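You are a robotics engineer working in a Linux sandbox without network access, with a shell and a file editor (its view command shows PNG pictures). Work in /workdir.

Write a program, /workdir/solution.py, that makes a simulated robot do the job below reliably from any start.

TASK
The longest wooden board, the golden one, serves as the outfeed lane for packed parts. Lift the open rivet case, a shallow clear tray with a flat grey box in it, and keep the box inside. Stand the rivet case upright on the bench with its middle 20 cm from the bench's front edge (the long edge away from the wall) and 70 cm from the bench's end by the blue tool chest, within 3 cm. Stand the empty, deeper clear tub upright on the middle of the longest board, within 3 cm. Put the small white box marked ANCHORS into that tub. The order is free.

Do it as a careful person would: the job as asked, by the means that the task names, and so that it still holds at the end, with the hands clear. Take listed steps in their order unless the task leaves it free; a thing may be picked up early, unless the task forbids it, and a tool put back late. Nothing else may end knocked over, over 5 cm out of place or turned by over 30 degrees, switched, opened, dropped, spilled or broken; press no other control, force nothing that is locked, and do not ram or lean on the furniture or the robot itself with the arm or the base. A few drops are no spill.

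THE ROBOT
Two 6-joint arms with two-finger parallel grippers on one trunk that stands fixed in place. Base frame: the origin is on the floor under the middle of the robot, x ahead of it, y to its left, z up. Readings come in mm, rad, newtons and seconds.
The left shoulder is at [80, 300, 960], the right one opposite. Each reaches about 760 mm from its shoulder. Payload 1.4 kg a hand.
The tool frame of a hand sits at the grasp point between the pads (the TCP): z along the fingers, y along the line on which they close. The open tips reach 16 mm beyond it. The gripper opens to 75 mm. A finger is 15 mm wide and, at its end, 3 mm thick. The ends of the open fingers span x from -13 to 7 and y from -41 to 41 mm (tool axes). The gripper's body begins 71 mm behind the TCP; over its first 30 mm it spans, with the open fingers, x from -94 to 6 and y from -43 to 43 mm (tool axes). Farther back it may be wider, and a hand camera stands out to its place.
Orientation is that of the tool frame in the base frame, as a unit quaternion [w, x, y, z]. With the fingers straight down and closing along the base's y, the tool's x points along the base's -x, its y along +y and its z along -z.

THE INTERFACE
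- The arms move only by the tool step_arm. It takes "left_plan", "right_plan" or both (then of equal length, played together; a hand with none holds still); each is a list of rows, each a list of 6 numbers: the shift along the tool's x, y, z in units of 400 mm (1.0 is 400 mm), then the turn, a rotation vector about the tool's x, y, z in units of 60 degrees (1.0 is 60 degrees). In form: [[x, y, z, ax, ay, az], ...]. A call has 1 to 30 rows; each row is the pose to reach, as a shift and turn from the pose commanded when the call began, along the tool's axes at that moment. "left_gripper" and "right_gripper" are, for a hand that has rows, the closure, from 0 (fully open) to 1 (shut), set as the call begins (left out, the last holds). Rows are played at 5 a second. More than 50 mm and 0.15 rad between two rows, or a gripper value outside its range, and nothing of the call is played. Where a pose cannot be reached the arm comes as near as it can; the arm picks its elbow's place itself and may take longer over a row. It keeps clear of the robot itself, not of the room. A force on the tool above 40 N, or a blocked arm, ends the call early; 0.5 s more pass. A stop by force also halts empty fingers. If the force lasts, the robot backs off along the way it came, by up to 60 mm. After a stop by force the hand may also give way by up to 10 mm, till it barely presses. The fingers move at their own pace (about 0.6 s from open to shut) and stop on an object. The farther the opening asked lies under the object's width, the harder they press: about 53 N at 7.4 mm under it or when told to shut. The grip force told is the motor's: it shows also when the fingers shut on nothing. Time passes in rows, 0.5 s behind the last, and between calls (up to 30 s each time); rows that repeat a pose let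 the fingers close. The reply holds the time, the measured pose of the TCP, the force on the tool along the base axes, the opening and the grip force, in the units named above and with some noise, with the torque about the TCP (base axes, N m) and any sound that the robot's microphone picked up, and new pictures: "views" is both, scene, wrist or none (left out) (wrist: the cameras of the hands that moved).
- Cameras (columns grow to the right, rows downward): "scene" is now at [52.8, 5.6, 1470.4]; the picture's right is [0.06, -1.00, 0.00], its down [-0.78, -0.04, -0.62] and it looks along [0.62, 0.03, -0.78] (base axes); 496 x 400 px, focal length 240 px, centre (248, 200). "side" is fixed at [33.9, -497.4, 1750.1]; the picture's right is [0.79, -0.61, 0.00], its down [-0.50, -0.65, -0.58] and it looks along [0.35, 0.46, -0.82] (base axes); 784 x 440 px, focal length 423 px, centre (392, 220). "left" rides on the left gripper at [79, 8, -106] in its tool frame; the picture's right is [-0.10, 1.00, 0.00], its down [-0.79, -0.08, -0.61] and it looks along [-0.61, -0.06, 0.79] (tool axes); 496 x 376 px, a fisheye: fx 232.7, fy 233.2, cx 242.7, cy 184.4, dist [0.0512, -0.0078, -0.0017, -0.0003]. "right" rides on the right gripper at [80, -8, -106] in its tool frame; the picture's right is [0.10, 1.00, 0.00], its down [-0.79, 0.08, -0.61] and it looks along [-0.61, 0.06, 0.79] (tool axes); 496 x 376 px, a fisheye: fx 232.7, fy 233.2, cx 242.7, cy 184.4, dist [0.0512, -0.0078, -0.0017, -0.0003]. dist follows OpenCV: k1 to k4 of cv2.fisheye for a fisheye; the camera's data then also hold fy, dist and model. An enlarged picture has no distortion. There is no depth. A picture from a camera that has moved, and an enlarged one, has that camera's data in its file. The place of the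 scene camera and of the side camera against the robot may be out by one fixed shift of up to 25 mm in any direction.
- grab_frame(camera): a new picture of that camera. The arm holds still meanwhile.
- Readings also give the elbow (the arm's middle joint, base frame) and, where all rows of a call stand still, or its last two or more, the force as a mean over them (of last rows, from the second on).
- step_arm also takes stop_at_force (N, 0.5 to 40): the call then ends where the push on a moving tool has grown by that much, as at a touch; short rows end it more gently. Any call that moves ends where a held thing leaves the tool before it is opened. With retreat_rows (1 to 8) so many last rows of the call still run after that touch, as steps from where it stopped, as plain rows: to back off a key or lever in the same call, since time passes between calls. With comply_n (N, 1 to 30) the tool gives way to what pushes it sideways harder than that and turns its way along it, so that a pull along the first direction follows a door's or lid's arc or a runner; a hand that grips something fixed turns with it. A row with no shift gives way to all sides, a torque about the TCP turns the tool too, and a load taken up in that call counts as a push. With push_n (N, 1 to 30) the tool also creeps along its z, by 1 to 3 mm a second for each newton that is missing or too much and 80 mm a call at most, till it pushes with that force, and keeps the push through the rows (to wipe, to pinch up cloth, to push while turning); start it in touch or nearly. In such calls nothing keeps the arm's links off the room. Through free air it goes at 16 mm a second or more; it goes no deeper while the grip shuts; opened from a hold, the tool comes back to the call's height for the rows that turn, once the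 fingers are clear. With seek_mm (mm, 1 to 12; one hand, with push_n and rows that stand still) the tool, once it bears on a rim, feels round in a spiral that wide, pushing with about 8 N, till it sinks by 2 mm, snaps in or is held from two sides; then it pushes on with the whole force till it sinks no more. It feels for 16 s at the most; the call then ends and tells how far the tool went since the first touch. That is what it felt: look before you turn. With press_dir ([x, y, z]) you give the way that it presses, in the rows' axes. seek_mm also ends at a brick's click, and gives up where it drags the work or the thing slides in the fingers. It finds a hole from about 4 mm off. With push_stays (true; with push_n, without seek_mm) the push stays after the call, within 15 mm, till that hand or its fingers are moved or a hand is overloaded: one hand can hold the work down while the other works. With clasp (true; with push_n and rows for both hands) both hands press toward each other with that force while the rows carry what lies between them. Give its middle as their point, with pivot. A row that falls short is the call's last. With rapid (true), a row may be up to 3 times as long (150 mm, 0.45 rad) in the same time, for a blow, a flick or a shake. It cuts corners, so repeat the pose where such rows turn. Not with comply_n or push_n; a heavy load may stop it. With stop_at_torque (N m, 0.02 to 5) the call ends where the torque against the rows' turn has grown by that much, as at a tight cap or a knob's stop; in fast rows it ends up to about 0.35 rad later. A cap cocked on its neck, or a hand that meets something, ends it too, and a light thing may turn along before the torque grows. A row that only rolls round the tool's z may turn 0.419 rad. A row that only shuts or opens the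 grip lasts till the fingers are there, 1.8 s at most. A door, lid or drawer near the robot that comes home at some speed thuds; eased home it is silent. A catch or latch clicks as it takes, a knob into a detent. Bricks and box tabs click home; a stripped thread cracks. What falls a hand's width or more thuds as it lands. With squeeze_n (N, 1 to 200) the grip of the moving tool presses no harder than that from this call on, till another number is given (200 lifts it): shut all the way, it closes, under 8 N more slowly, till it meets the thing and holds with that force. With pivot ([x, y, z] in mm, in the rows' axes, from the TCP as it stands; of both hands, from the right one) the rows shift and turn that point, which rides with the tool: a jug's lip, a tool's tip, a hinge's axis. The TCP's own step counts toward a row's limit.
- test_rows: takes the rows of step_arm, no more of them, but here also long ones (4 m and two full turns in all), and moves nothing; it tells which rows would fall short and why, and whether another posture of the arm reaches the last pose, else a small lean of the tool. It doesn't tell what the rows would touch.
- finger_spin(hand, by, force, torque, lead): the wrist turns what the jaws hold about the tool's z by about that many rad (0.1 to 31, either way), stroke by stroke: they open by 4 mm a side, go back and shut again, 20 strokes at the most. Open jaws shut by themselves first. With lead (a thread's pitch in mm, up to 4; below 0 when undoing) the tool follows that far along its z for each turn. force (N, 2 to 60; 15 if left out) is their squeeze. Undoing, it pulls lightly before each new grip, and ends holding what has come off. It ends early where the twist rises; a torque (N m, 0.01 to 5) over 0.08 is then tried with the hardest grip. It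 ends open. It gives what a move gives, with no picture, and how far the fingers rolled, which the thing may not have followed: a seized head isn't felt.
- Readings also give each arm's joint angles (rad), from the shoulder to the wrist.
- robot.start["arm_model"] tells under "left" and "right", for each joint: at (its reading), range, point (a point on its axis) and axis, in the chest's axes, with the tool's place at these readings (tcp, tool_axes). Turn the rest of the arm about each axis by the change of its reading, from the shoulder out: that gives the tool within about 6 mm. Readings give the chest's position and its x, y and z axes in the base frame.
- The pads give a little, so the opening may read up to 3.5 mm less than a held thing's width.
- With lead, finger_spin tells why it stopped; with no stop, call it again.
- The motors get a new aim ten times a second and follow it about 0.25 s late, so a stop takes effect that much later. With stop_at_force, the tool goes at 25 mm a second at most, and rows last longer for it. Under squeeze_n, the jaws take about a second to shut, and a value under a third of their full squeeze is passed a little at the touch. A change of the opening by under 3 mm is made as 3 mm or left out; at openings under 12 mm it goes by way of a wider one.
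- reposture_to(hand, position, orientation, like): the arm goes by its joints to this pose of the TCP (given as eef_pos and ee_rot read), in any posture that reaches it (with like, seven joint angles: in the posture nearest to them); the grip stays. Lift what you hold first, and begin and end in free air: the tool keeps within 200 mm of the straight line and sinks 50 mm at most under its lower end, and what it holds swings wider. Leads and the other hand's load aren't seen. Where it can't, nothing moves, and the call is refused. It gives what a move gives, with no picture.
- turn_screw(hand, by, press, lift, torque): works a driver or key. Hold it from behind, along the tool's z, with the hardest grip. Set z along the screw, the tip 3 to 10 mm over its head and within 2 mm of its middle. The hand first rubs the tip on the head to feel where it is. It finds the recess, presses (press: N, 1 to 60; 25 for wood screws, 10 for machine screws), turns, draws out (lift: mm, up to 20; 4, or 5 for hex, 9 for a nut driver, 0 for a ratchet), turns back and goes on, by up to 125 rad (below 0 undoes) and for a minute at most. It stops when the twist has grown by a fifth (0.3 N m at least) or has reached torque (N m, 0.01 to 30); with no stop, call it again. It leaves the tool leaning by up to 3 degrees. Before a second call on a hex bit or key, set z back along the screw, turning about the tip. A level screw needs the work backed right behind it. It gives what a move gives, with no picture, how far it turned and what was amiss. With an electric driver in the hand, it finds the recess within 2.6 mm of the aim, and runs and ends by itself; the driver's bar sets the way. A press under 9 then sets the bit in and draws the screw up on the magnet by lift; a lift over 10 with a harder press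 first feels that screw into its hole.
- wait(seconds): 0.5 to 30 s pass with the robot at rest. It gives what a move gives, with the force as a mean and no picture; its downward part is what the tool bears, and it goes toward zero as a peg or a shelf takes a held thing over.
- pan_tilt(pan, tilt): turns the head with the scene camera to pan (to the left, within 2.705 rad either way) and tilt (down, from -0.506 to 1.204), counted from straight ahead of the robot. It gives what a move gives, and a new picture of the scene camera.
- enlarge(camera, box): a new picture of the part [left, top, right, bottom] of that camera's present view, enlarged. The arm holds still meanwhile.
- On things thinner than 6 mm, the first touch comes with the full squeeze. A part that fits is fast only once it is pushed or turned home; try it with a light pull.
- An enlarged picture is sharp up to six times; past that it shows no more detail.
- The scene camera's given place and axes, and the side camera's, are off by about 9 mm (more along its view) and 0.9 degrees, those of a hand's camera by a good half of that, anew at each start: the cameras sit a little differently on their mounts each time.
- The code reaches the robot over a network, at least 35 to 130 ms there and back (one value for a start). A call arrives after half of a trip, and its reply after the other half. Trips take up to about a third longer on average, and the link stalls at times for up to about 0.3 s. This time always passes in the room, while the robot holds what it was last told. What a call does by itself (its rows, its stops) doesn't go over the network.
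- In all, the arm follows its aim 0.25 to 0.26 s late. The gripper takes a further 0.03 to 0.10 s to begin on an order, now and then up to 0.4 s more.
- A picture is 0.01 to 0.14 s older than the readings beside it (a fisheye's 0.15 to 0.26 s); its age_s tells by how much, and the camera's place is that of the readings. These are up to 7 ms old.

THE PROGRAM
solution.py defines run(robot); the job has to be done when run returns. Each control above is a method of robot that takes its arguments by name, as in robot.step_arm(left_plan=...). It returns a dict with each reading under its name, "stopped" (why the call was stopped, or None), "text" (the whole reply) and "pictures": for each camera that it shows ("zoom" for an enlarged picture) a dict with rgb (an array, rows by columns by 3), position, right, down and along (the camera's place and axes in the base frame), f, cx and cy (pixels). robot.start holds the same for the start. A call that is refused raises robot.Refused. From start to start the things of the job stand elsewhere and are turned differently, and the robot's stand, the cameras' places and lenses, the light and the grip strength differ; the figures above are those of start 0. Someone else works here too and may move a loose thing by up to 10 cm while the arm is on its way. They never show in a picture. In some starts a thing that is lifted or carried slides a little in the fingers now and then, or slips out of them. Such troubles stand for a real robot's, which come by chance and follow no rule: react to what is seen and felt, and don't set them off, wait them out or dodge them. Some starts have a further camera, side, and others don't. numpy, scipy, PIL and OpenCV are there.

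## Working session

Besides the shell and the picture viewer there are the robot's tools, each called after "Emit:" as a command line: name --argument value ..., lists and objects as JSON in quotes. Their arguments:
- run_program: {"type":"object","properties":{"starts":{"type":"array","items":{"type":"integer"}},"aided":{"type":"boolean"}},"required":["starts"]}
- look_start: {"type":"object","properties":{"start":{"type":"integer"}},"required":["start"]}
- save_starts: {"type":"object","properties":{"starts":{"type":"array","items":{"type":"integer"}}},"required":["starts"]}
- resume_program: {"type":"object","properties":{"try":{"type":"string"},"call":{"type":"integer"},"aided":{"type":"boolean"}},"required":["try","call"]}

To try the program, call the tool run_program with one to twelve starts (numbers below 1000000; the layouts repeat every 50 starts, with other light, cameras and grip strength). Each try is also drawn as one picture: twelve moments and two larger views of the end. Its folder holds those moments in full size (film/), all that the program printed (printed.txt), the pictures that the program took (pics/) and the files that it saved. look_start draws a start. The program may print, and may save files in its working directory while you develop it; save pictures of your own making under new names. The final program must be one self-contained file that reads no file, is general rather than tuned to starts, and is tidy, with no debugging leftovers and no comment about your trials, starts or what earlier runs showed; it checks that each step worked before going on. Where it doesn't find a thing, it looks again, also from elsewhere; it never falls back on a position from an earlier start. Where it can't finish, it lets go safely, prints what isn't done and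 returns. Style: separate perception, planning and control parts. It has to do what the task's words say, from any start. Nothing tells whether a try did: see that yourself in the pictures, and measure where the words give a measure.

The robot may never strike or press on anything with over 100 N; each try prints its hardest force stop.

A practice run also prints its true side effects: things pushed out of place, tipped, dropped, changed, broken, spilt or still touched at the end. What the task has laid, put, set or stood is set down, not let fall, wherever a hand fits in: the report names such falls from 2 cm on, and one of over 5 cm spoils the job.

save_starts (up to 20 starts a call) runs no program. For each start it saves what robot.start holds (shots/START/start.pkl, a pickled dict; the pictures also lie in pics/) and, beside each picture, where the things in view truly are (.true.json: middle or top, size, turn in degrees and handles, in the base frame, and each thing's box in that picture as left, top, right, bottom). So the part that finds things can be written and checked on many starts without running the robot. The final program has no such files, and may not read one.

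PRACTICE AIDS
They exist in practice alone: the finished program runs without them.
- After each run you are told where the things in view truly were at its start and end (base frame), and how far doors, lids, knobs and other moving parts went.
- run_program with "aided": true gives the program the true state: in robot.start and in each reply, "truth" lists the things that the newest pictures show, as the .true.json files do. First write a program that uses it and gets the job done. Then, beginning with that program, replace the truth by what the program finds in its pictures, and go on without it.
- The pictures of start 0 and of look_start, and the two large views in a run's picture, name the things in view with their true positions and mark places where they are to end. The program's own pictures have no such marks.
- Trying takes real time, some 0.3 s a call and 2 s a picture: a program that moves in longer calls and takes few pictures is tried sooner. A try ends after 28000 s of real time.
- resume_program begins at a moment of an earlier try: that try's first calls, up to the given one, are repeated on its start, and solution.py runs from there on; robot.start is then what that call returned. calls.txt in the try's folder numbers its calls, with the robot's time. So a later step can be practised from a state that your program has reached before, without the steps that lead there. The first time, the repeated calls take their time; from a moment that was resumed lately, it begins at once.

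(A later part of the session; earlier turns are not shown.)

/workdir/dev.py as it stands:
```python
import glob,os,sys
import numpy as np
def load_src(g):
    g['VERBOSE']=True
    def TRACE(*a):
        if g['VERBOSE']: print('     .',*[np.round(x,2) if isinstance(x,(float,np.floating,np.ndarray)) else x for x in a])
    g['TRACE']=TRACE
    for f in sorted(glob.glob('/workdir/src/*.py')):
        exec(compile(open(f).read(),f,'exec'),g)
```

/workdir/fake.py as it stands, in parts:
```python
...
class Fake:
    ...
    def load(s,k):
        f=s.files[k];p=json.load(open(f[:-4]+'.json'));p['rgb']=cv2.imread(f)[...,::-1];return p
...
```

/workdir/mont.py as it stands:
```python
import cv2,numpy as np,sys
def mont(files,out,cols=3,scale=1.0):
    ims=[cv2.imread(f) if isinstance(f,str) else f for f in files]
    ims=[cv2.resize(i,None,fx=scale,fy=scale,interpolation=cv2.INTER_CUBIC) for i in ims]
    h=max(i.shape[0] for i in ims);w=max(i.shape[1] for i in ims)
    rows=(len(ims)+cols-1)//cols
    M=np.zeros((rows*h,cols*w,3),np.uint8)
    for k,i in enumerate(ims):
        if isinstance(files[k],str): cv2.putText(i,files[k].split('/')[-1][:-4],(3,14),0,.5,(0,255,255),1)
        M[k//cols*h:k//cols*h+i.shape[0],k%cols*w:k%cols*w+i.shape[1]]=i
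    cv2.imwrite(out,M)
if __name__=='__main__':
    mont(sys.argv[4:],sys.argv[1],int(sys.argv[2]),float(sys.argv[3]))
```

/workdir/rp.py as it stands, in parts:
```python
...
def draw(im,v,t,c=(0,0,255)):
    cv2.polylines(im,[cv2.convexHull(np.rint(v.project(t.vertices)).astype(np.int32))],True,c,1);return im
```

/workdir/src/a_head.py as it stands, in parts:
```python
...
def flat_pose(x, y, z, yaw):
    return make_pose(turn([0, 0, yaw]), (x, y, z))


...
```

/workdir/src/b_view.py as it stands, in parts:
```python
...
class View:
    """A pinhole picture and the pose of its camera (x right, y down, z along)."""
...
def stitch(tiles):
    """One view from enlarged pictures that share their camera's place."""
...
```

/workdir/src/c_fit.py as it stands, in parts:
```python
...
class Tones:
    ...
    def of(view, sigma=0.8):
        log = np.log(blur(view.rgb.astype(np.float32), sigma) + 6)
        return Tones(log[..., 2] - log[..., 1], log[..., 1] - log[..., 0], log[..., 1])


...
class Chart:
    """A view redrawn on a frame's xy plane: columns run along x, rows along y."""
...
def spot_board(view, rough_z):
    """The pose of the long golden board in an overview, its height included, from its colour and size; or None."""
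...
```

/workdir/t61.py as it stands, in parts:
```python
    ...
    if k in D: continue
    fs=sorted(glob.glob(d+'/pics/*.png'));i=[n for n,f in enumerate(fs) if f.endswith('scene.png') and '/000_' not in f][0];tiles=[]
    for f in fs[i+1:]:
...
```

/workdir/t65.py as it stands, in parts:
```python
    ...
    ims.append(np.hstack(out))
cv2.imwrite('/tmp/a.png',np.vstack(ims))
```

Emit:
run_program --starts '[40,41,42,43,44,45,46,47,48,49]'

```text
start 40: the program ran to its end; ended at 258 s after 147 calls; force stops 0; side effects: none; picture: runs/029_start40/film.png
truly, at the start (base frame, mm): rivet case middle [590.0, -90.0, 950.0], turned -90.0 degrees; bench wing top top [870.0, 180.0, 920.0], turned -90.0 degrees; wall anchor tub middle [454.0, -237.0, 946.0], turned 83.0 degrees; oak sign board middle [590.0, -130.0, 929.0], turned -90.0 degrees; box of anchors middle [429.0, 97.0, 940.0], turned -141.0 degrees; box of rivets middle [590.0, -90.0, 950.0], turned -90.0 degrees; sanding block middle [735.0, 305.0, 935.0], turned -18.0 degrees; sponge middle [725.0, 415.0, 936.0]
truly, at the end (base frame, mm): rivet case middle [582.0, 113.0, 932.0], turned -60.0 degrees; bench wing top top [870.0, 180.0, 920.0], turned -90.0 degrees; wall anchor tub middle [591.0, -126.0, 964.0], turned 60.0 degrees; oak sign board middle [590.0, -130.0, 929.0], turned -90.0 degrees; box of anchors middle [589.0, -126.0, 962.0], turned -119.0 degrees
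All is in place.

start 41: the program ran to its end; ended at 341 s after 188 calls; force stops 0; side effects: none; picture: runs/029_start41/film.png
truly, at the start (base frame, mm): rivet case middle [590.0, -40.0, 950.0], turned -90.0 degrees; bench wing top top [870.0, 230.0, 920.0], turned -90.0 degrees; wall anchor tub middle [431.0, -168.0, 946.0], turned -165.0 degrees; oak sign board middle [590.0, -80.0, 929.0], turned -90.0 degrees; box of anchors middle [417.0, 149.0, 940.0], turned -85.0 degrees; box of rivets middle [590.0, -40.0, 950.0], turned -90.0 degrees; sanding block middle [735.0, 355.0, 935.0], turned -18.0 degrees; walnut blank middle [740.0, 195.0, 929.0], turned -84.0 degrees
truly, at the end (base frame, mm): rivet case middle [578.0, 164.0, 932.0], turned -111.0 degrees; bench wing top top [870.0, 230.0, 920.0], turned -90.0 degrees; wall anchor tub middle [593.0, -79.0, 964.0], turned -169.0 degrees; oak sign board middle [590.0, -80.0, 929.0], turned -90.0 degrees; box of anchors middle [590.0, -80.0, 962.0], turned -169.0 degrees
While moving the box of anchors: the box of anchors has been moved.
All is in place.

start 42: the program ran to its end; ended at 350 s after 208 calls; force stops 0; side effects: none; picture: runs/029_start42/film.png
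truly, at the start (base frame, mm): rivet case middle [590.0, -140.0, 950.0], turned -90.0 degrees; bench wing top top [870.0, 130.0, 920.0], turned -90.0 degrees; wall anchor tub middle [446.0, -133.0, 946.0], turned 133.0 degrees; oak sign board middle [590.0, -180.0, 929.0], turned -90.0 degrees; box of anchors middle [442.0, 6.0, 940.0], turned 16.0 degrees; box of rivets middle [590.0, -140.0, 950.0], turned -90.0 degrees; sponge middle [725.0, 365.0, 936.0]; rubber stamp middle [700.0, 475.0, 959.0], turned -78.0 degrees; sanding block middle [735.0, 255.0, 935.0], turned -18.0 degrees; pine blank middle [750.0, -270.0, 929.0], turned -87.0 degrees
truly, at the end (base frame, mm): rivet case middle [587.0, 62.0, 932.0], turned -51.0 degrees; bench wing top top [870.0, 130.0, 920.0], turned -90.0 degrees; wall anchor tub middle [591.0, -179.0, 964.0], turned 150.0 degrees; oak sign board middle [590.0, -180.0, 929.0], turned -90.0 degrees; box of anchors middle [594.0, -181.0, 962.0], turned -30.0 degrees
While moving the box of anchors: stopped in row 6 (right hand): the held thing left the tool.
All is in place.

start 43: the program ran to its end; ended at 333 s after 196 calls; force stops 0; side effects: none; picture: runs/029_start43/film.png
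truly, at the start (base frame, mm): rivet case middle [590.0, -140.0, 950.0], turned -90.0 degrees; bench wing top top [870.0, 130.0, 920.0], turned -90.0 degrees; wall anchor tub middle [441.0, -187.0, 946.0], turned 64.0 degrees; oak sign board middle [590.0, -180.0, 929.0], turned -90.0 degrees; box of anchors middle [452.0, 84.0, 940.0], turned 34.0 degrees; box of rivets middle [590.0, -140.0, 950.0], turned -90.0 degrees; sponge middle [725.0, 365.0, 936.0]; sanding block middle [735.0, 255.0, 935.0], turned -18.0 degrees; rubber stamp middle [700.0, 475.0, 959.0], turned -78.0 degrees; pine blank middle [750.0, -270.0, 929.0], turned -87.0 degrees
truly, at the end (base frame, mm): rivet case middle [586.0, 62.0, 932.0], turned -90.0 degrees; bench wing top top [870.0, 130.0, 920.0], turned -90.0 degrees; wall anchor tub middle [592.0, -180.0, 964.0], turned 50.0 degrees; oak sign board middle [590.0, -180.0, 929.0], turned -90.0 degrees; box of anchors middle [593.0, -178.0, 962.0], turned 50.0 degrees
While moving the rivet case: the box of anchors has been moved.
All is in place.

start 44: the program ran to its end; ended at 291 s after 170 calls; force stops 0; side effects: none; picture: runs/029_start44/film.png
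truly, at the start (base frame, mm): rivet case middle [590.0, -190.0, 950.0], turned -90.0 degrees; bench wing top top [870.0, 80.0, 920.0], turned -90.0 degrees; wall anchor tub middle [452.0, -306.0, 946.0], turned 86.0 degrees; oak sign board middle [590.0, -230.0, 929.0], turned -90.0 degrees; box of anchors middle [454.0, -184.0, 940.0], turned 97.0 degrees; box of rivets middle [590.0, -190.0, 950.0], turned -90.0 degrees; rubber stamp middle [700.0, 425.0, 959.0], turned -78.0 degrees; sponge middle [725.0, 315.0, 936.0]; sanding block middle [735.0, 205.0, 935.0], turned -18.0 degrees; pine blank middle [750.0, -320.0, 929.0], turned -87.0 degrees
truly, at the end (base frame, mm): rivet case middle [587.0, 18.0, 932.0], turned -60.0 degrees; bench wing top top [870.0, 80.0, 920.0], turned -90.0 degrees; wall anchor tub middle [590.0, -231.0, 964.0], turned 90.0 degrees; oak sign board middle [590.0, -230.0, 929.0], turned -90.0 degrees; box of anchors middle [588.0, -232.0, 962.0], turned 90.0 degrees
While moving the box of anchors: stopped in row 1 (right hand): the held thing left the tool.
All is in place.

start 45: the program ran to its end; ended at 284 s after 164 calls; force stops 0; side effects: none; picture: runs/029_start45/film.png
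truly, at the start (base frame, mm): rivet case middle [590.0, -190.0, 950.0], turned -90.0 degrees; bench wing top top [870.0, 80.0, 920.0], turned -90.0 degrees; wall anchor tub middle [445.0, -282.0, 946.0], turned -50.0 degrees; oak sign board middle [590.0, -230.0, 929.0], turned -90.0 degrees; box of anchors middle [426.0, -131.0, 940.0], turned 105.0 degrees; box of rivets middle [590.0, -190.0, 950.0], turned -90.0 degrees; rubber stamp middle [700.0, 425.0, 959.0], turned -78.0 degrees; sponge middle [725.0, 315.0, 936.0]; sanding block middle [735.0, 205.0, 935.0], turned -18.0 degrees
truly, at the end (base frame, mm): rivet case middle [586.0, 14.0, 932.0], turned -40.0 degrees; bench wing top top [870.0, 80.0, 920.0], turned -90.0 degrees; wall anchor tub middle [595.0, -232.0, 964.0], turned -2.0 degrees; oak sign board middle [590.0, -230.0, 929.0], turned -90.0 degrees; box of anchors middle [595.0, -233.0, 962.0], turned -2.0 degrees
While moving the rivet case: the box of anchors has been moved.
All is in place.

start 46: the program ran to its end; ended at 279 s after 158 calls; force stops 0; side effects: none; picture: runs/029_start46/film.png
truly, at the start (base frame, mm): rivet case middle [540.0, -90.0, 950.0], turned -90.0 degrees; bench wing top top [820.0, 180.0, 920.0], turned -90.0 degrees; wall anchor tub middle [388.0, -190.0, 946.0], turned -17.0 degrees; oak sign board middle [540.0, -130.0, 929.0], turned -90.0 degrees; box of anchors middle [404.0, -39.0, 940.0], turned 9.0 degrees; sanding block middle [685.0, 305.0, 935.0], turned -18.0 degrees; sponge middle [675.0, 415.0, 936.0]; rubber stamp middle [650.0, 525.0, 959.0], turned -78.0 degrees; walnut blank middle [690.0, 145.0, 929.0], turned -84.0 degrees
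truly, at the end (base frame, mm): rivet case middle [533.0, 114.0, 932.0], turned -70.0 degrees; bench wing top top [820.0, 180.0, 920.0], turned -90.0 degrees; wall anchor tub middle [542.0, -131.0, 964.0], turned -20.0 degrees; oak sign board middle [540.0, -130.0, 929.0], turned -90.0 degrees; box of anchors middle [544.0, -132.0, 962.0], turned -20.0 degrees
While moving the tub: the tub has been moved.
All is in place.

start 47: the program ran to its end; ended at 244 s after 146 calls; force stops 0; side effects: none; picture: runs/029_start47/film.png
truly, at the start (base frame, mm): rivet case middle [590.0, -190.0, 950.0], turned -90.0 degrees; bench wing top top [870.0, 80.0, 920.0], turned -90.0 degrees; wall anchor tub middle [448.0, -297.0, 946.0], turned -162.0 degrees; oak sign board middle [590.0, -230.0, 929.0], turned -90.0 degrees; box of anchors middle [455.0, -160.0, 940.0], turned -64.0 degrees; box of rivets middle [590.0, -190.0, 950.0], turned -90.0 degrees; rubber stamp middle [700.0, 425.0, 959.0], turned -78.0 degrees; sponge middle [725.0, 315.0, 936.0]; sanding block middle [735.0, 205.0, 935.0], turned -18.0 degrees
truly, at the end (base frame, mm): rivet case middle [586.0, 12.0, 932.0], turned -81.0 degrees; bench wing top top [870.0, 80.0, 920.0], turned -90.0 degrees; wall anchor tub middle [593.0, -231.0, 964.0], turned -131.0 degrees; oak sign board middle [590.0, -230.0, 929.0], turned -90.0 degrees; box of anchors middle [594.0, -233.0, 962.0], turned -131.0 degrees
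All is in place.

start 48: the program ran to its end; ended at 343 s after 203 calls; force stops 0; side effects: none; picture: runs/029_start48/film.png
truly, at the start (base frame, mm): rivet case middle [590.0, -40.0, 950.0], turned -90.0 degrees; bench wing top top [870.0, 230.0, 920.0], turned -90.0 degrees; wall anchor tub middle [427.0, -168.0, 946.0], turned 76.0 degrees; oak sign board middle [590.0, -80.0, 929.0], turned -90.0 degrees; box of anchors middle [450.0, 125.0, 940.0], turned 63.0 degrees; box of rivets middle [590.0, -40.0, 950.0], turned -90.0 degrees; sanding block middle [735.0, 355.0, 935.0], turned -18.0 degrees
truly, at the end (base frame, mm): rivet case middle [586.0, 166.0, 932.0], turned -100.0 degrees; bench wing top top [870.0, 230.0, 920.0], turned -90.0 degrees; wall anchor tub middle [593.0, -79.0, 964.0], turned 60.0 degrees; oak sign board middle [590.0, -80.0, 929.0], turned -90.0 degrees; box of anchors middle [593.0, -78.0, 962.0], turned 60.0 degrees
While moving the tub: the tub has been moved.
All is in place.

start 49: the program ran to its end; ended at 254 s after 150 calls; force stops 0; side effects: none; picture: runs/029_start49/film.png
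truly, at the start (base frame, mm): rivet case middle [540.0, -140.0, 950.0], turned -90.0 degrees; bench wing top top [820.0, 130.0, 920.0], turned -90.0 degrees; wall anchor tub middle [379.0, -267.0, 946.0], turned 65.0 degrees; oak sign board middle [540.0, -180.0, 929.0], turned -90.0 degrees; box of anchors middle [397.0, 92.0, 940.0], turned -1.0 degrees; sponge middle [675.0, 365.0, 936.0]; sanding block middle [685.0, 255.0, 935.0], turned -18.0 degrees; rubber stamp middle [650.0, 475.0, 959.0], turned -78.0 degrees; walnut blank middle [690.0, 95.0, 929.0], turned -84.0 degrees
truly, at the end (base frame, mm): rivet case middle [535.0, 66.0, 932.0], turned -70.0 degrees; bench wing top top [820.0, 130.0, 920.0], turned -90.0 degrees; wall anchor tub middle [539.0, -180.0, 964.0], turned 49.0 degrees; oak sign board middle [540.0, -180.0, 929.0], turned -90.0 degrees; box of anchors middle [537.0, -179.0, 962.0], turned 48.0 degrees
All is in place.
```

```bash
cd /workdir && cat > t68.py <<'E'
from rp import *
import glob,json
def pic(p):
    d=json.load(open(p[:-4]+'.json'));d['rgb']=cv2.imread(p)[...,::-1].copy();return d
ims=[]
for d in sorted(glob.glob(f'runs/{sys.argv[1]}_*'),key=lambda d:int(d.split('start')[1])):
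    fs=sorted(glob.glob(d+'/pics/*.png'));i=[n for n,f in enumerate(fs) if f.endswith('scene.png')][-1]
    v=stitch([View.of(pic(f)) for f in fs[i+1:]])
    b=spot_board(View.of(pic(fs[i])),920)
    ch=Chart(v,flat_pose(*b[:3,3]+[0,0,25],-np.pi/2),(-350,-110),(170,110),0.65)
    im=np.ascontiguousarray(ch.draw(v.rgb)[::-1,:,::-1]);cv2.putText(im,d.split('start')[1],(8,30),0,1,(0,0,255),2);ims.append(im)
if len(ims)%2: ims.append(ims[0]*0)
cv2.imwrite('/tmp/a.png',np.vstack([np.hstack(ims[k:k+2]) for k in range(0,len(ims),2)]))
E
OMP_NUM_THREADS=1 python3 t68.py 029; for s in 42 44; do grep -n -i "left the tool\|thud" runs/029_start$s/calls.txt | head; done; head -5 runs/029_start42/calls.txt
```

```text
     . spot 0.9 90 0.42 0.98 0.85 [ 586.69 -153.63  917.03]
     . spot 0.95 90 0.54 0.98 0.85 [ 586.68 -153.63  917.03]
     . spot 1.0 90 0.64 0.98 0.85 [ 586.57 -153.58  917.16]
     . spot 1.05 90 0.65 0.98 0.85 [ 586.49 -153.55  917.25]
     . spot 1.1 90 0.61 0.98 0.85 [ 586.48 -153.54  917.26]
     . spot 0.9 90 0.4 0.93 0.88 [591.25 -77.72 921.46]
     . spot 0.95 90 0.5 0.93 0.88 [591.25 -77.73 921.47]
     . spot 1.0 90 0.6 0.93 0.88 [590.82 -77.55 921.95]
     . spot 1.05 90 0.65 0.93 0.88 [590.44 -77.38 922.38]
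     . spot 1.1 90 0.61 0.93 0.88 [590.43 -77.37 922.39]
     . spot 0.9 90 0.38 0.94 0.86 [ 592.13 -154.62  928.96]
     . spot 0.95 90 0.47 0.94 0.86 [ 592.13 -154.62  928.95]
     . spot 1.0 90 0.57 0.94 0.86 [ 592.05 -154.58  929.04]
     . spot 1.05 90 0.65 0.94 0.86 [ 591.93 -154.52  929.18]
     . spot 1.1 90 0.61 0.94 0.86 [ 591.91 -154.52  929.2 ]
     . spot 0.9 90 0.42 0.88 0.85 [ 589.06 -185.71  910.86]
     . spot 0.95 90 0.55 0.88 0.85 [ 589.03 -185.69  910.9 ]
     . spot 1.0 90 0.63 0.88 0.85 [ 588.91 -185.62  911.06]
     . spot 1.05 90 0.64 0.88 0.85 [ 588.85 -185.59  911.12]
     . spot 1.1 90 0.6 0.68 0.8 [ 501.12 -115.88 1017.58]
     . spot 0.9 90 0.36 0.96 0.86 [ 581.97 -225.32  923.65]
     . spot 0.95 90 0.45 0.96 0.86 [ 581.98 -225.32  923.64]
     . spot 1.0 90 0.57 0.96 0.86 [ 581.89 -225.27  923.75]
     . spot 1.05 90 0.63 0.96 0.86 [ 581.74 -225.18  923.92]
     . spot 1.1 90 0.59 0.96 0.86 [ 581.73 -225.17  923.93]
     . spot 0.9 90 0.42 0.94 0.88 [ 577.03 -215.64  917.63]
     . spot 0.95 90 0.48 0.94 0.88 [ 577.05 -215.65  917.61]
     . spot 1.0 90 0.56 0.94 0.88 [ 576.94 -215.6   917.73]
     . spot 1.05 90 0.58 0.94 0.88 [ 576.87 -215.55  917.81]
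     . spot 1.1 90 0.54 0.64 0.92 [ 487.15 -199.27 1027.61]
     . spot 0.9 90 0.42 0.98 0.88 [ 552.25 -124.36  921.74]
     . spot 0.95 90 0.53 0.98 0.88 [ 552.26 -124.38  921.72]
     . spot 1.0 90 0.65 0.98 0.88 [ 552.19 -124.35  921.8 ]
     . spot 1.05 90 0.69 0.97 0.88 [ 552.12 -124.32  921.88]
     . spot 1.1 90 0.64 0.97 0.88 [ 552.13 -124.32  921.88]
     . spot 0.9 90 0.47 0.9 0.86 [ 580.91 -227.9   903.5 ]
     . spot 0.95 90 0.58 0.9 0.86 [ 580.84 -227.85  903.59]
     . spot 1.0 90 0.64 0.9 0.86 [ 580.68 -227.76  903.77]
     . spot 1.05 90 0.64 0.9 0.86 [ 580.63 -227.73  903.83]
     . spot 1.1 90 0.6 0.75 0.83 [ 495.51 -150.72 1011.34]
     . spot 0.9 90 0.4 0.94 0.84 [579.76 -77.49 923.49]
     . spot 0.95 90 0.5 0.94 0.84 [579.77 -77.5  923.47]
     . spot 1.0 90 0.6 0.94 0.84 [579.62 -77.45 923.63]
     . spot 1.05 90 0.65 0.94 0.84 [579.45 -77.38 923.83]
     . spot 1.1 90 0.61 0.94 0.84 [579.42 -77.37 923.86]
     . spot 0.9 90 0.39 0.95 0.88 [ 532.56 -176.68  942.53]
     . spot 0.95 90 0.4 0.95 0.88 [ 532.57 -176.69  942.52]
     . spot 1.0 90 0.5 0.95 0.88 [ 532.57 -176.68  942.53]
     . spot 1.05 90 0.62 0.95 0.88 [ 532.51 -176.65  942.6 ]
     . spot 1.1 90 0.62 0.95 0.88 [ 532.47 -176.63  942.65]
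1 2.6 s step_arm
2 7.8 s step_arm
3 10.4 s step_arm
4 15.5 s step_arm
5 16.9 s pan_tilt
```

View /tmp/a.png

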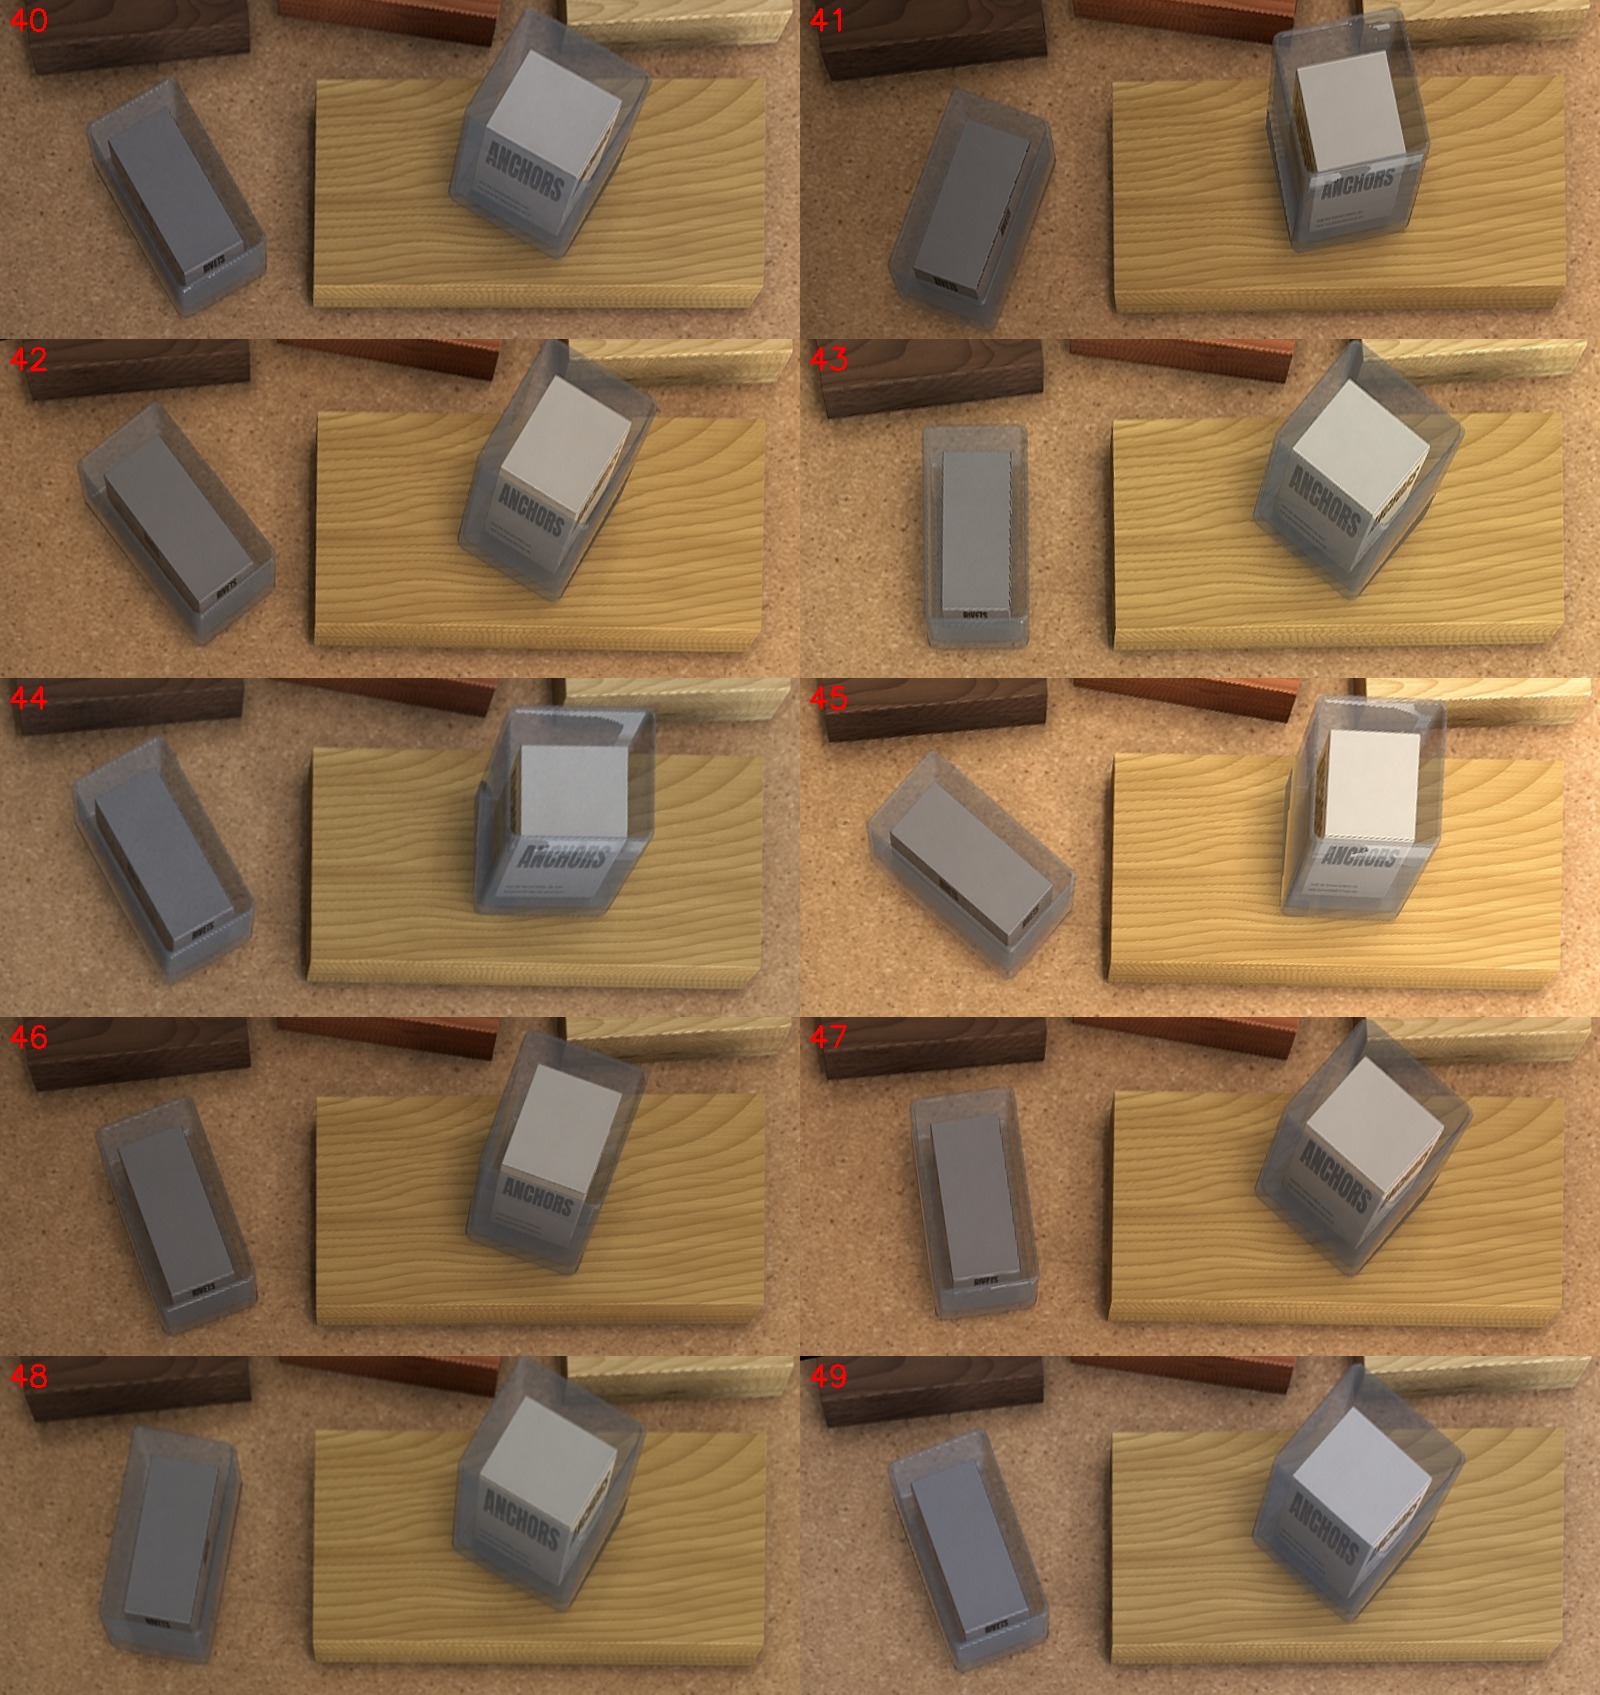

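View /workdir/runs/029_start44/film.png

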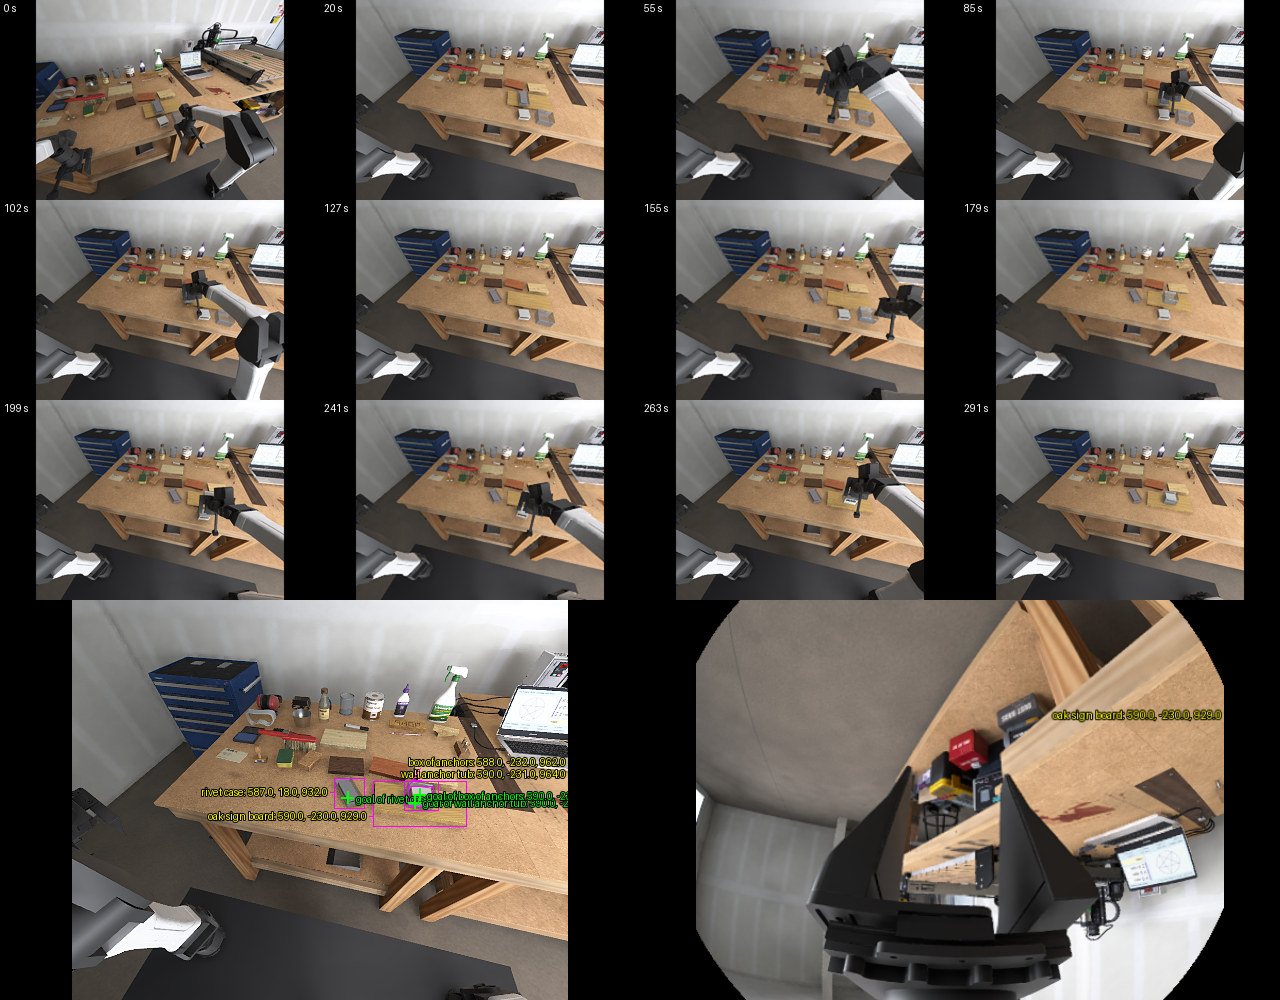

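Emit:
run_program --starts '[90,91,92,93,94,95,96,97,98,99,166,216]'

```text
start 90: the program ran to its end; ended at 348 s after 211 calls; force stops 0; side effects: none; picture: runs/030_start90/film.png
truly, at the start (base frame, mm): rivet case middle [590.0, -90.0, 950.0], turned -90.0 degrees; bench wing top top [870.0, 180.0, 920.0], turned -90.0 degrees; wall anchor tub middle [454.0, -237.0, 946.0], turned 83.0 degrees; oak sign board middle [590.0, -130.0, 929.0], turned -90.0 degrees; box of anchors middle [429.0, 97.0, 940.0], turned -141.0 degrees; box of rivets middle [590.0, -90.0, 950.0], turned -90.0 degrees; sanding block middle [735.0, 305.0, 935.0], turned -18.0 degrees; sponge middle [725.0, 415.0, 936.0]
truly, at the end (base frame, mm): rivet case middle [576.0, 116.0, 932.0], turned -60.0 degrees; bench wing top top [870.0, 180.0, 920.0], turned -90.0 degrees; wall anchor tub middle [594.0, -127.0, 964.0], turned 61.0 degrees; oak sign board middle [590.0, -130.0, 929.0], turned -90.0 degrees; box of anchors middle [596.0, -122.0, 962.0], turned -118.0 degrees
While moving the box of anchors: stopped in row 5 (right hand): the held thing left the tool.
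While moving the box of anchors: stopped in row 6 (right hand): the held thing left the tool.
All is in place.

start 91: the program ran to its end; ended at 249 s after 144 calls; force stops 0; side effects: none; picture: runs/030_start91/film.png
truly, at the start (base frame, mm): rivet case middle [590.0, -40.0, 950.0], turned -90.0 degrees; bench wing top top [870.0, 230.0, 920.0], turned -90.0 degrees; wall anchor tub middle [431.0, -168.0, 946.0], turned -165.0 degrees; oak sign board middle [590.0, -80.0, 929.0], turned -90.0 degrees; box of anchors middle [417.0, 149.0, 940.0], turned -85.0 degrees; box of rivets middle [590.0, -40.0, 950.0], turned -90.0 degrees; sanding block middle [735.0, 355.0, 935.0], turned -18.0 degrees; walnut blank middle [740.0, 195.0, 929.0], turned -84.0 degrees
truly, at the end (base frame, mm): rivet case middle [578.0, 163.0, 932.0], turned -102.0 degrees; bench wing top top [870.0, 230.0, 920.0], turned -90.0 degrees; wall anchor tub middle [594.0, -78.0, 964.0], turned -160.0 degrees; oak sign board middle [590.0, -80.0, 929.0], turned -90.0 degrees; box of anchors middle [593.0, -80.0, 962.0], turned -161.0 degrees
All is in place.

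start 92: the program ran to its end; ended at 302 s after 183 calls; force stops 0; side effects: none; picture: runs/030_start92/film.png
truly, at the start (base frame, mm): rivet case middle [590.0, -140.0, 950.0], turned -90.0 degrees; bench wing top top [870.0, 130.0, 920.0], turned -90.0 degrees; wall anchor tub middle [446.0, -133.0, 946.0], turned 133.0 degrees; oak sign board middle [590.0, -180.0, 929.0], turned -90.0 degrees; box of anchors middle [442.0, 6.0, 940.0], turned 16.0 degrees; box of rivets middle [590.0, -140.0, 950.0], turned -90.0 degrees; sponge middle [725.0, 365.0, 936.0]; rubber stamp middle [700.0, 475.0, 959.0], turned -78.0 degrees; sanding block middle [735.0, 255.0, 935.0], turned -18.0 degrees; pine blank middle [750.0, -270.0, 929.0], turned -87.0 degrees
truly, at the end (base frame, mm): rivet case middle [585.0, 60.0, 932.0], turned -51.0 degrees; bench wing top top [870.0, 130.0, 920.0], turned -90.0 degrees; wall anchor tub middle [593.0, -177.0, 964.0], turned 59.0 degrees; oak sign board middle [590.0, -180.0, 929.0], turned -90.0 degrees; box of anchors middle [592.0, -178.0, 962.0], turned 58.0 degrees
All is in place.

start 93: the program ran to its end; ended at 314 s after 188 calls; force stops 0; side effects: none; picture: runs/030_start93/film.png
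truly, at the start (base frame, mm): rivet case middle [590.0, -140.0, 950.0], turned -90.0 degrees; bench wing top top [870.0, 130.0, 920.0], turned -90.0 degrees; wall anchor tub middle [441.0, -187.0, 946.0], turned 64.0 degrees; oak sign board middle [590.0, -180.0, 929.0], turned -90.0 degrees; box of anchors middle [452.0, 84.0, 940.0], turned 34.0 degrees; box of rivets middle [590.0, -140.0, 950.0], turned -90.0 degrees; sponge middle [725.0, 365.0, 936.0]; sanding block middle [735.0, 255.0, 935.0], turned -18.0 degrees; rubber stamp middle [700.0, 475.0, 959.0], turned -78.0 degrees; pine blank middle [750.0, -270.0, 929.0], turned -87.0 degrees
truly, at the end (base frame, mm): rivet case middle [586.0, 66.0, 932.0], turned -50.0 degrees; bench wing top top [870.0, 130.0, 920.0], turned -90.0 degrees; wall anchor tub middle [590.0, -180.0, 964.0], turned 28.0 degrees; oak sign board middle [590.0, -180.0, 929.0], turned -90.0 degrees; box of anchors middle [589.0, -178.0, 962.0], turned 28.0 degrees
All is in place.

start 94: the program ran to its end; ended at 236 s after 143 calls; force stops 0; side effects: none; picture: runs/030_start94/film.png
truly, at the start (base frame, mm): rivet case middle [590.0, -190.0, 950.0], turned -90.0 degrees; bench wing top top [870.0, 80.0, 920.0], turned -90.0 degrees; wall anchor tub middle [452.0, -306.0, 946.0], turned 86.0 degrees; oak sign board middle [590.0, -230.0, 929.0], turned -90.0 degrees; box of anchors middle [454.0, -184.0, 940.0], turned 97.0 degrees; box of rivets middle [590.0, -190.0, 950.0], turned -90.0 degrees; rubber stamp middle [700.0, 425.0, 959.0], turned -78.0 degrees; sponge middle [725.0, 315.0, 936.0]; sanding block middle [735.0, 205.0, 935.0], turned -18.0 degrees; pine blank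 middle [750.0, -320.0, 929.0], turned -87.0 degrees
truly, at the end (base frame, mm): rivet case middle [584.0, 15.0, 932.0], turned -60.0 degrees; bench wing top top [870.0, 80.0, 920.0], turned -90.0 degrees; wall anchor tub middle [592.0, -231.0, 964.0], turned 79.0 degrees; oak sign board middle [590.0, -230.0, 929.0], turned -90.0 degrees; box of anchors middle [591.0, -231.0, 962.0], turned 78.0 degrees
All is in place.

start 95: the program ran to its end; ended at 254 s after 153 calls; force stops 0; side effects: none; picture: runs/030_start95/film.png
truly, at the start (base frame, mm): rivet case middle [590.0, -190.0, 950.0], turned -90.0 degrees; bench wing top top [870.0, 80.0, 920.0], turned -90.0 degrees; wall anchor tub middle [445.0, -282.0, 946.0], turned -50.0 degrees; oak sign board middle [590.0, -230.0, 929.0], turned -90.0 degrees; box of anchors middle [426.0, -131.0, 940.0], turned 105.0 degrees; box of rivets middle [590.0, -190.0, 950.0], turned -90.0 degrees; rubber stamp middle [700.0, 425.0, 959.0], turned -78.0 degrees; sponge middle [725.0, 315.0, 936.0]; sanding block middle [735.0, 205.0, 935.0], turned -18.0 degrees
truly, at the end (base frame, mm): rivet case middle [584.0, 15.0, 932.0], turned -70.0 degrees; bench wing top top [870.0, 80.0, 920.0], turned -90.0 degrees; wall anchor tub middle [591.0, -231.0, 964.0], turned -61.0 degrees; oak sign board middle [590.0, -230.0, 929.0], turned -90.0 degrees; box of anchors middle [590.0, -231.0, 962.0], turned 118.0 degrees
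All is in place.

start 96: the program ran to its end; ended at 244 s after 142 calls; force stops 0; side effects: none; picture: runs/030_start96/film.png
truly, at the start (base frame, mm): rivet case middle [540.0, -90.0, 950.0], turned -90.0 degrees; bench wing top top [820.0, 180.0, 920.0], turned -90.0 degrees; wall anchor tub middle [388.0, -190.0, 946.0], turned -17.0 degrees; oak sign board middle [540.0, -130.0, 929.0], turned -90.0 degrees; box of anchors middle [404.0, -39.0, 940.0], turned 9.0 degrees; sanding block middle [685.0, 305.0, 935.0], turned -18.0 degrees; sponge middle [675.0, 415.0, 936.0]; rubber stamp middle [650.0, 525.0, 959.0], turned -78.0 degrees; walnut blank middle [690.0, 145.0, 929.0], turned -84.0 degrees
truly, at the end (base frame, mm): rivet case middle [537.0, 107.0, 932.0], turned -70.0 degrees; bench wing top top [820.0, 180.0, 920.0], turned -90.0 degrees; wall anchor tub middle [540.0, -129.0, 964.0], turned -1.0 degrees; oak sign board middle [540.0, -130.0, 929.0], turned -90.0 degrees; box of anchors middle [540.0, -129.0, 962.0], turned -1.0 degrees
All is in place.

start 97: the program ran to its end; ended at 246 s after 148 calls; force stops 0; side effects: none; picture: runs/030_start97/film.png
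truly, at the start (base frame, mm): rivet case middle [590.0, -190.0, 950.0], turned -90.0 degrees; bench wing top top [870.0, 80.0, 920.0], turned -90.0 degrees; wall anchor tub middle [448.0, -297.0, 946.0], turned -162.0 degrees; oak sign board middle [590.0, -230.0, 929.0], turned -90.0 degrees; box of anchors middle [455.0, -160.0, 940.0], turned -64.0 degrees; box of rivets middle [590.0, -190.0, 950.0], turned -90.0 degrees; rubber stamp middle [700.0, 425.0, 959.0], turned -78.0 degrees; sponge middle [725.0, 315.0, 936.0]; sanding block middle [735.0, 205.0, 935.0], turned -18.0 degrees
truly, at the end (base frame, mm): rivet case middle [584.0, 11.0, 932.0], turned -70.0 degrees; bench wing top top [870.0, 80.0, 920.0], turned -90.0 degrees; wall anchor tub middle [594.0, -231.0, 964.0], turned -119.0 degrees; oak sign board middle [590.0, -230.0, 929.0], turned -90.0 degrees; box of anchors middle [595.0, -232.0, 962.0], turned -119.0 degrees
All is in place.

start 98: the program ran to its end; ended at 294 s after 174 calls; force stops 0; side effects: none; picture: runs/030_start98/film.png
truly, at the start (base frame, mm): rivet case middle [590.0, -40.0, 950.0], turned -90.0 degrees; bench wing top top [870.0, 230.0, 920.0], turned -90.0 degrees; wall anchor tub middle [427.0, -168.0, 946.0], turned 76.0 degrees; oak sign board middle [590.0, -80.0, 929.0], turned -90.0 degrees; box of anchors middle [450.0, 125.0, 940.0], turned 63.0 degrees; box of rivets middle [590.0, -40.0, 950.0], turned -90.0 degrees; sanding block middle [735.0, 355.0, 935.0], turned -18.0 degrees; walnut blank middle [740.0, 195.0, 929.0], turned -84.0 degrees
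truly, at the end (base frame, mm): rivet case middle [581.0, 166.0, 932.0], turned -90.0 degrees; bench wing top top [870.0, 230.0, 920.0], turned -90.0 degrees; wall anchor tub middle [594.0, -79.0, 964.0], turned 49.0 degrees; oak sign board middle [590.0, -80.0, 929.0], turned -90.0 degrees; box of anchors middle [593.0, -80.0, 962.0], turned 49.0 degrees
All is in place.

start 99: the program ran to its end; ended at 288 s after 180 calls; force stops 0; side effects: none; picture: runs/030_start99/film.png
truly, at the start (base frame, mm): rivet case middle [540.0, -140.0, 950.0], turned -90.0 degrees; bench wing top top [820.0, 130.0, 920.0], turned -90.0 degrees; wall anchor tub middle [379.0, -267.0, 946.0], turned 65.0 degrees; oak sign board middle [540.0, -180.0, 929.0], turned -90.0 degrees; box of anchors middle [397.0, 92.0, 940.0], turned -1.0 degrees; sponge middle [675.0, 365.0, 936.0]; sanding block middle [685.0, 255.0, 935.0], turned -18.0 degrees; rubber stamp middle [650.0, 475.0, 959.0], turned -78.0 degrees; walnut blank middle [690.0, 95.0, 929.0], turned -84.0 degrees
truly, at the end (base frame, mm): rivet case middle [531.0, 59.0, 932.0], turned -70.0 degrees; bench wing top top [820.0, 130.0, 920.0], turned -90.0 degrees; wall anchor tub middle [540.0, -179.0, 964.0], turned 59.0 degrees; oak sign board middle [540.0, -180.0, 929.0], turned -90.0 degrees; box of anchors middle [540.0, -181.0, 962.0], turned 58.0 degrees
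While moving the tub: the tub has been moved.
All is in place.

start 166: the program ran to its end; ended at 313 s after 180 calls; force stops 0; side effects: none; picture: runs/030_start166/film.png
truly, at the start (base frame, mm): rivet case middle [640.0, -140.0, 950.0], turned -90.0 degrees; bench wing top top [920.0, 130.0, 920.0], turned -90.0 degrees; wall anchor tub middle [484.0, -152.0, 946.0], turned 110.0 degrees; oak sign board middle [640.0, -180.0, 929.0], turned -90.0 degrees; box of anchors middle [467.0, 41.0, 940.0], turned -73.0 degrees; box of rivets middle [640.0, -140.0, 950.0], turned -90.0 degrees
truly, at the end (base frame, mm): rivet case middle [630.0, 59.0, 932.0], turned -59.0 degrees; bench wing top top [920.0, 130.0, 920.0], turned -90.0 degrees; wall anchor tub middle [645.0, -179.0, 964.0], turned 102.0 degrees; oak sign board middle [640.0, -180.0, 929.0], turned -90.0 degrees; box of anchors middle [639.0, -180.0, 962.0], turned -79.0 degrees
While moving the box of anchors: out of the right arm's reach.
All is in place.

start 216: the program ran to its end; ended at 340 s after 198 calls; force stops 0; side effects: none; picture: runs/030_start216/film.png
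truly, at the start (base frame, mm): rivet case middle [640.0, -140.0, 950.0], turned -90.0 degrees; bench wing top top [920.0, 130.0, 920.0], turned -90.0 degrees; wall anchor tub middle [484.0, -152.0, 946.0], turned 110.0 degrees; oak sign board middle [640.0, -180.0, 929.0], turned -90.0 degrees; box of anchors middle [467.0, 41.0, 940.0], turned -73.0 degrees; box of rivets middle [640.0, -140.0, 950.0], turned -90.0 degrees
truly, at the end (base frame, mm): rivet case middle [628.0, 62.0, 932.0], turned -60.0 degrees; bench wing top top [920.0, 130.0, 920.0], turned -90.0 degrees; wall anchor tub middle [643.0, -179.0, 964.0], turned 109.0 degrees; oak sign board middle [640.0, -180.0, 929.0], turned -90.0 degrees; box of anchors middle [642.0, -178.0, 962.0], turned -70.0 degrees
While moving the tub: the tub has been moved.
All is in place.
```

```bash
cd /workdir && sed -i 's/^ims=\[\]/import rp;rp.VERBOSE=False\nims=[]/; s/,0.65)/,1.0)/; s/if len(ims)%2: ims.append(ims\[0\]\*0)/ims+=[ims[0]*0]*(-len(ims)%3)/; s/ims\[k:k+2\]) for k in range(0,len(ims),2)/ims[k:k+3]) for k in range(0,len(ims),3)/' t68.py && OMP_NUM_THREADS=1 python3 t68.py 030; tail -48 runs/030_start166/calls.txt | tr '\n' ';'; ls runs/030_start166/pics | grep png | tail -36 | tr '\n' ' '
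```

```text
133 231.3 s enlarge;134 231.4 s enlarge;135 231.6 s enlarge;136 242.5 s step_arm;137 245.6 s step_arm;138 246.7 s pan_tilt;139 246.9 s enlarge;140 249.4 s step_arm;141 250.5 s pan_tilt;142 250.7 s enlarge;143 253.1 s step_arm;144 254.9 s step_arm;145 255.1 s enlarge;146 257.2 s step_arm;147 258.8 s step_arm;148 258.9 s enlarge;149 260.9 s pan_tilt;150 263.7 s step_arm;151 263.8 s enlarge;152 265.9 s pan_tilt;153 269.0 s step_arm;154 269.1 s enlarge;155 271.1 s pan_tilt;156 273.4 s step_arm;157 273.6 s enlarge;158 275.9 s pan_tilt;159 276.1 s enlarge;160 280.1 s step_arm;161 281.9 s step_arm;162 284.0 s step_arm;163 286.0 s step_arm;164 288.0 s step_arm;165 290.1 s step_arm;166 292.1 s step_arm;167 294.4 s step_arm;168 296.8 s step_arm;169 299.2 s step_arm;170 301.4 s step_arm;171 303.4 s step_arm;172 310.0 s step_arm;173 310.9 s step_arm;174 312.0 s pan_tilt;175 312.1 s enlarge;176 312.2 s enlarge;177 312.3 s enlarge;178 312.5 s enlarge;179 312.6 s enlarge;180 312.7 s enlarge;124_zoom.png 127_zoom.png 129_zoom.png 130_scene.png 132_zoom.png 133_scene.png 135_zoom.png 136_scene.png 145_scene.png 146_zoom.png 147_zoom.png 148_zoom.png 149_zoom.png 150_zoom.png 151_zoom.png 155_scene.png 156_zoom.png 158_scene.png 159_zoom.png 162_zoom.png 165_zoom.png 166_scene.png 168_zoom.png 169_scene.png 171_zoom.png 172_scene.png 174_zoom.png 175_scene.png 176_zoom.png 193_scene.png 194_zoom.png 195_zoom.png 196_zoom.png 197_zoom.png 198_zoom.png 199_zoom.png 
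```

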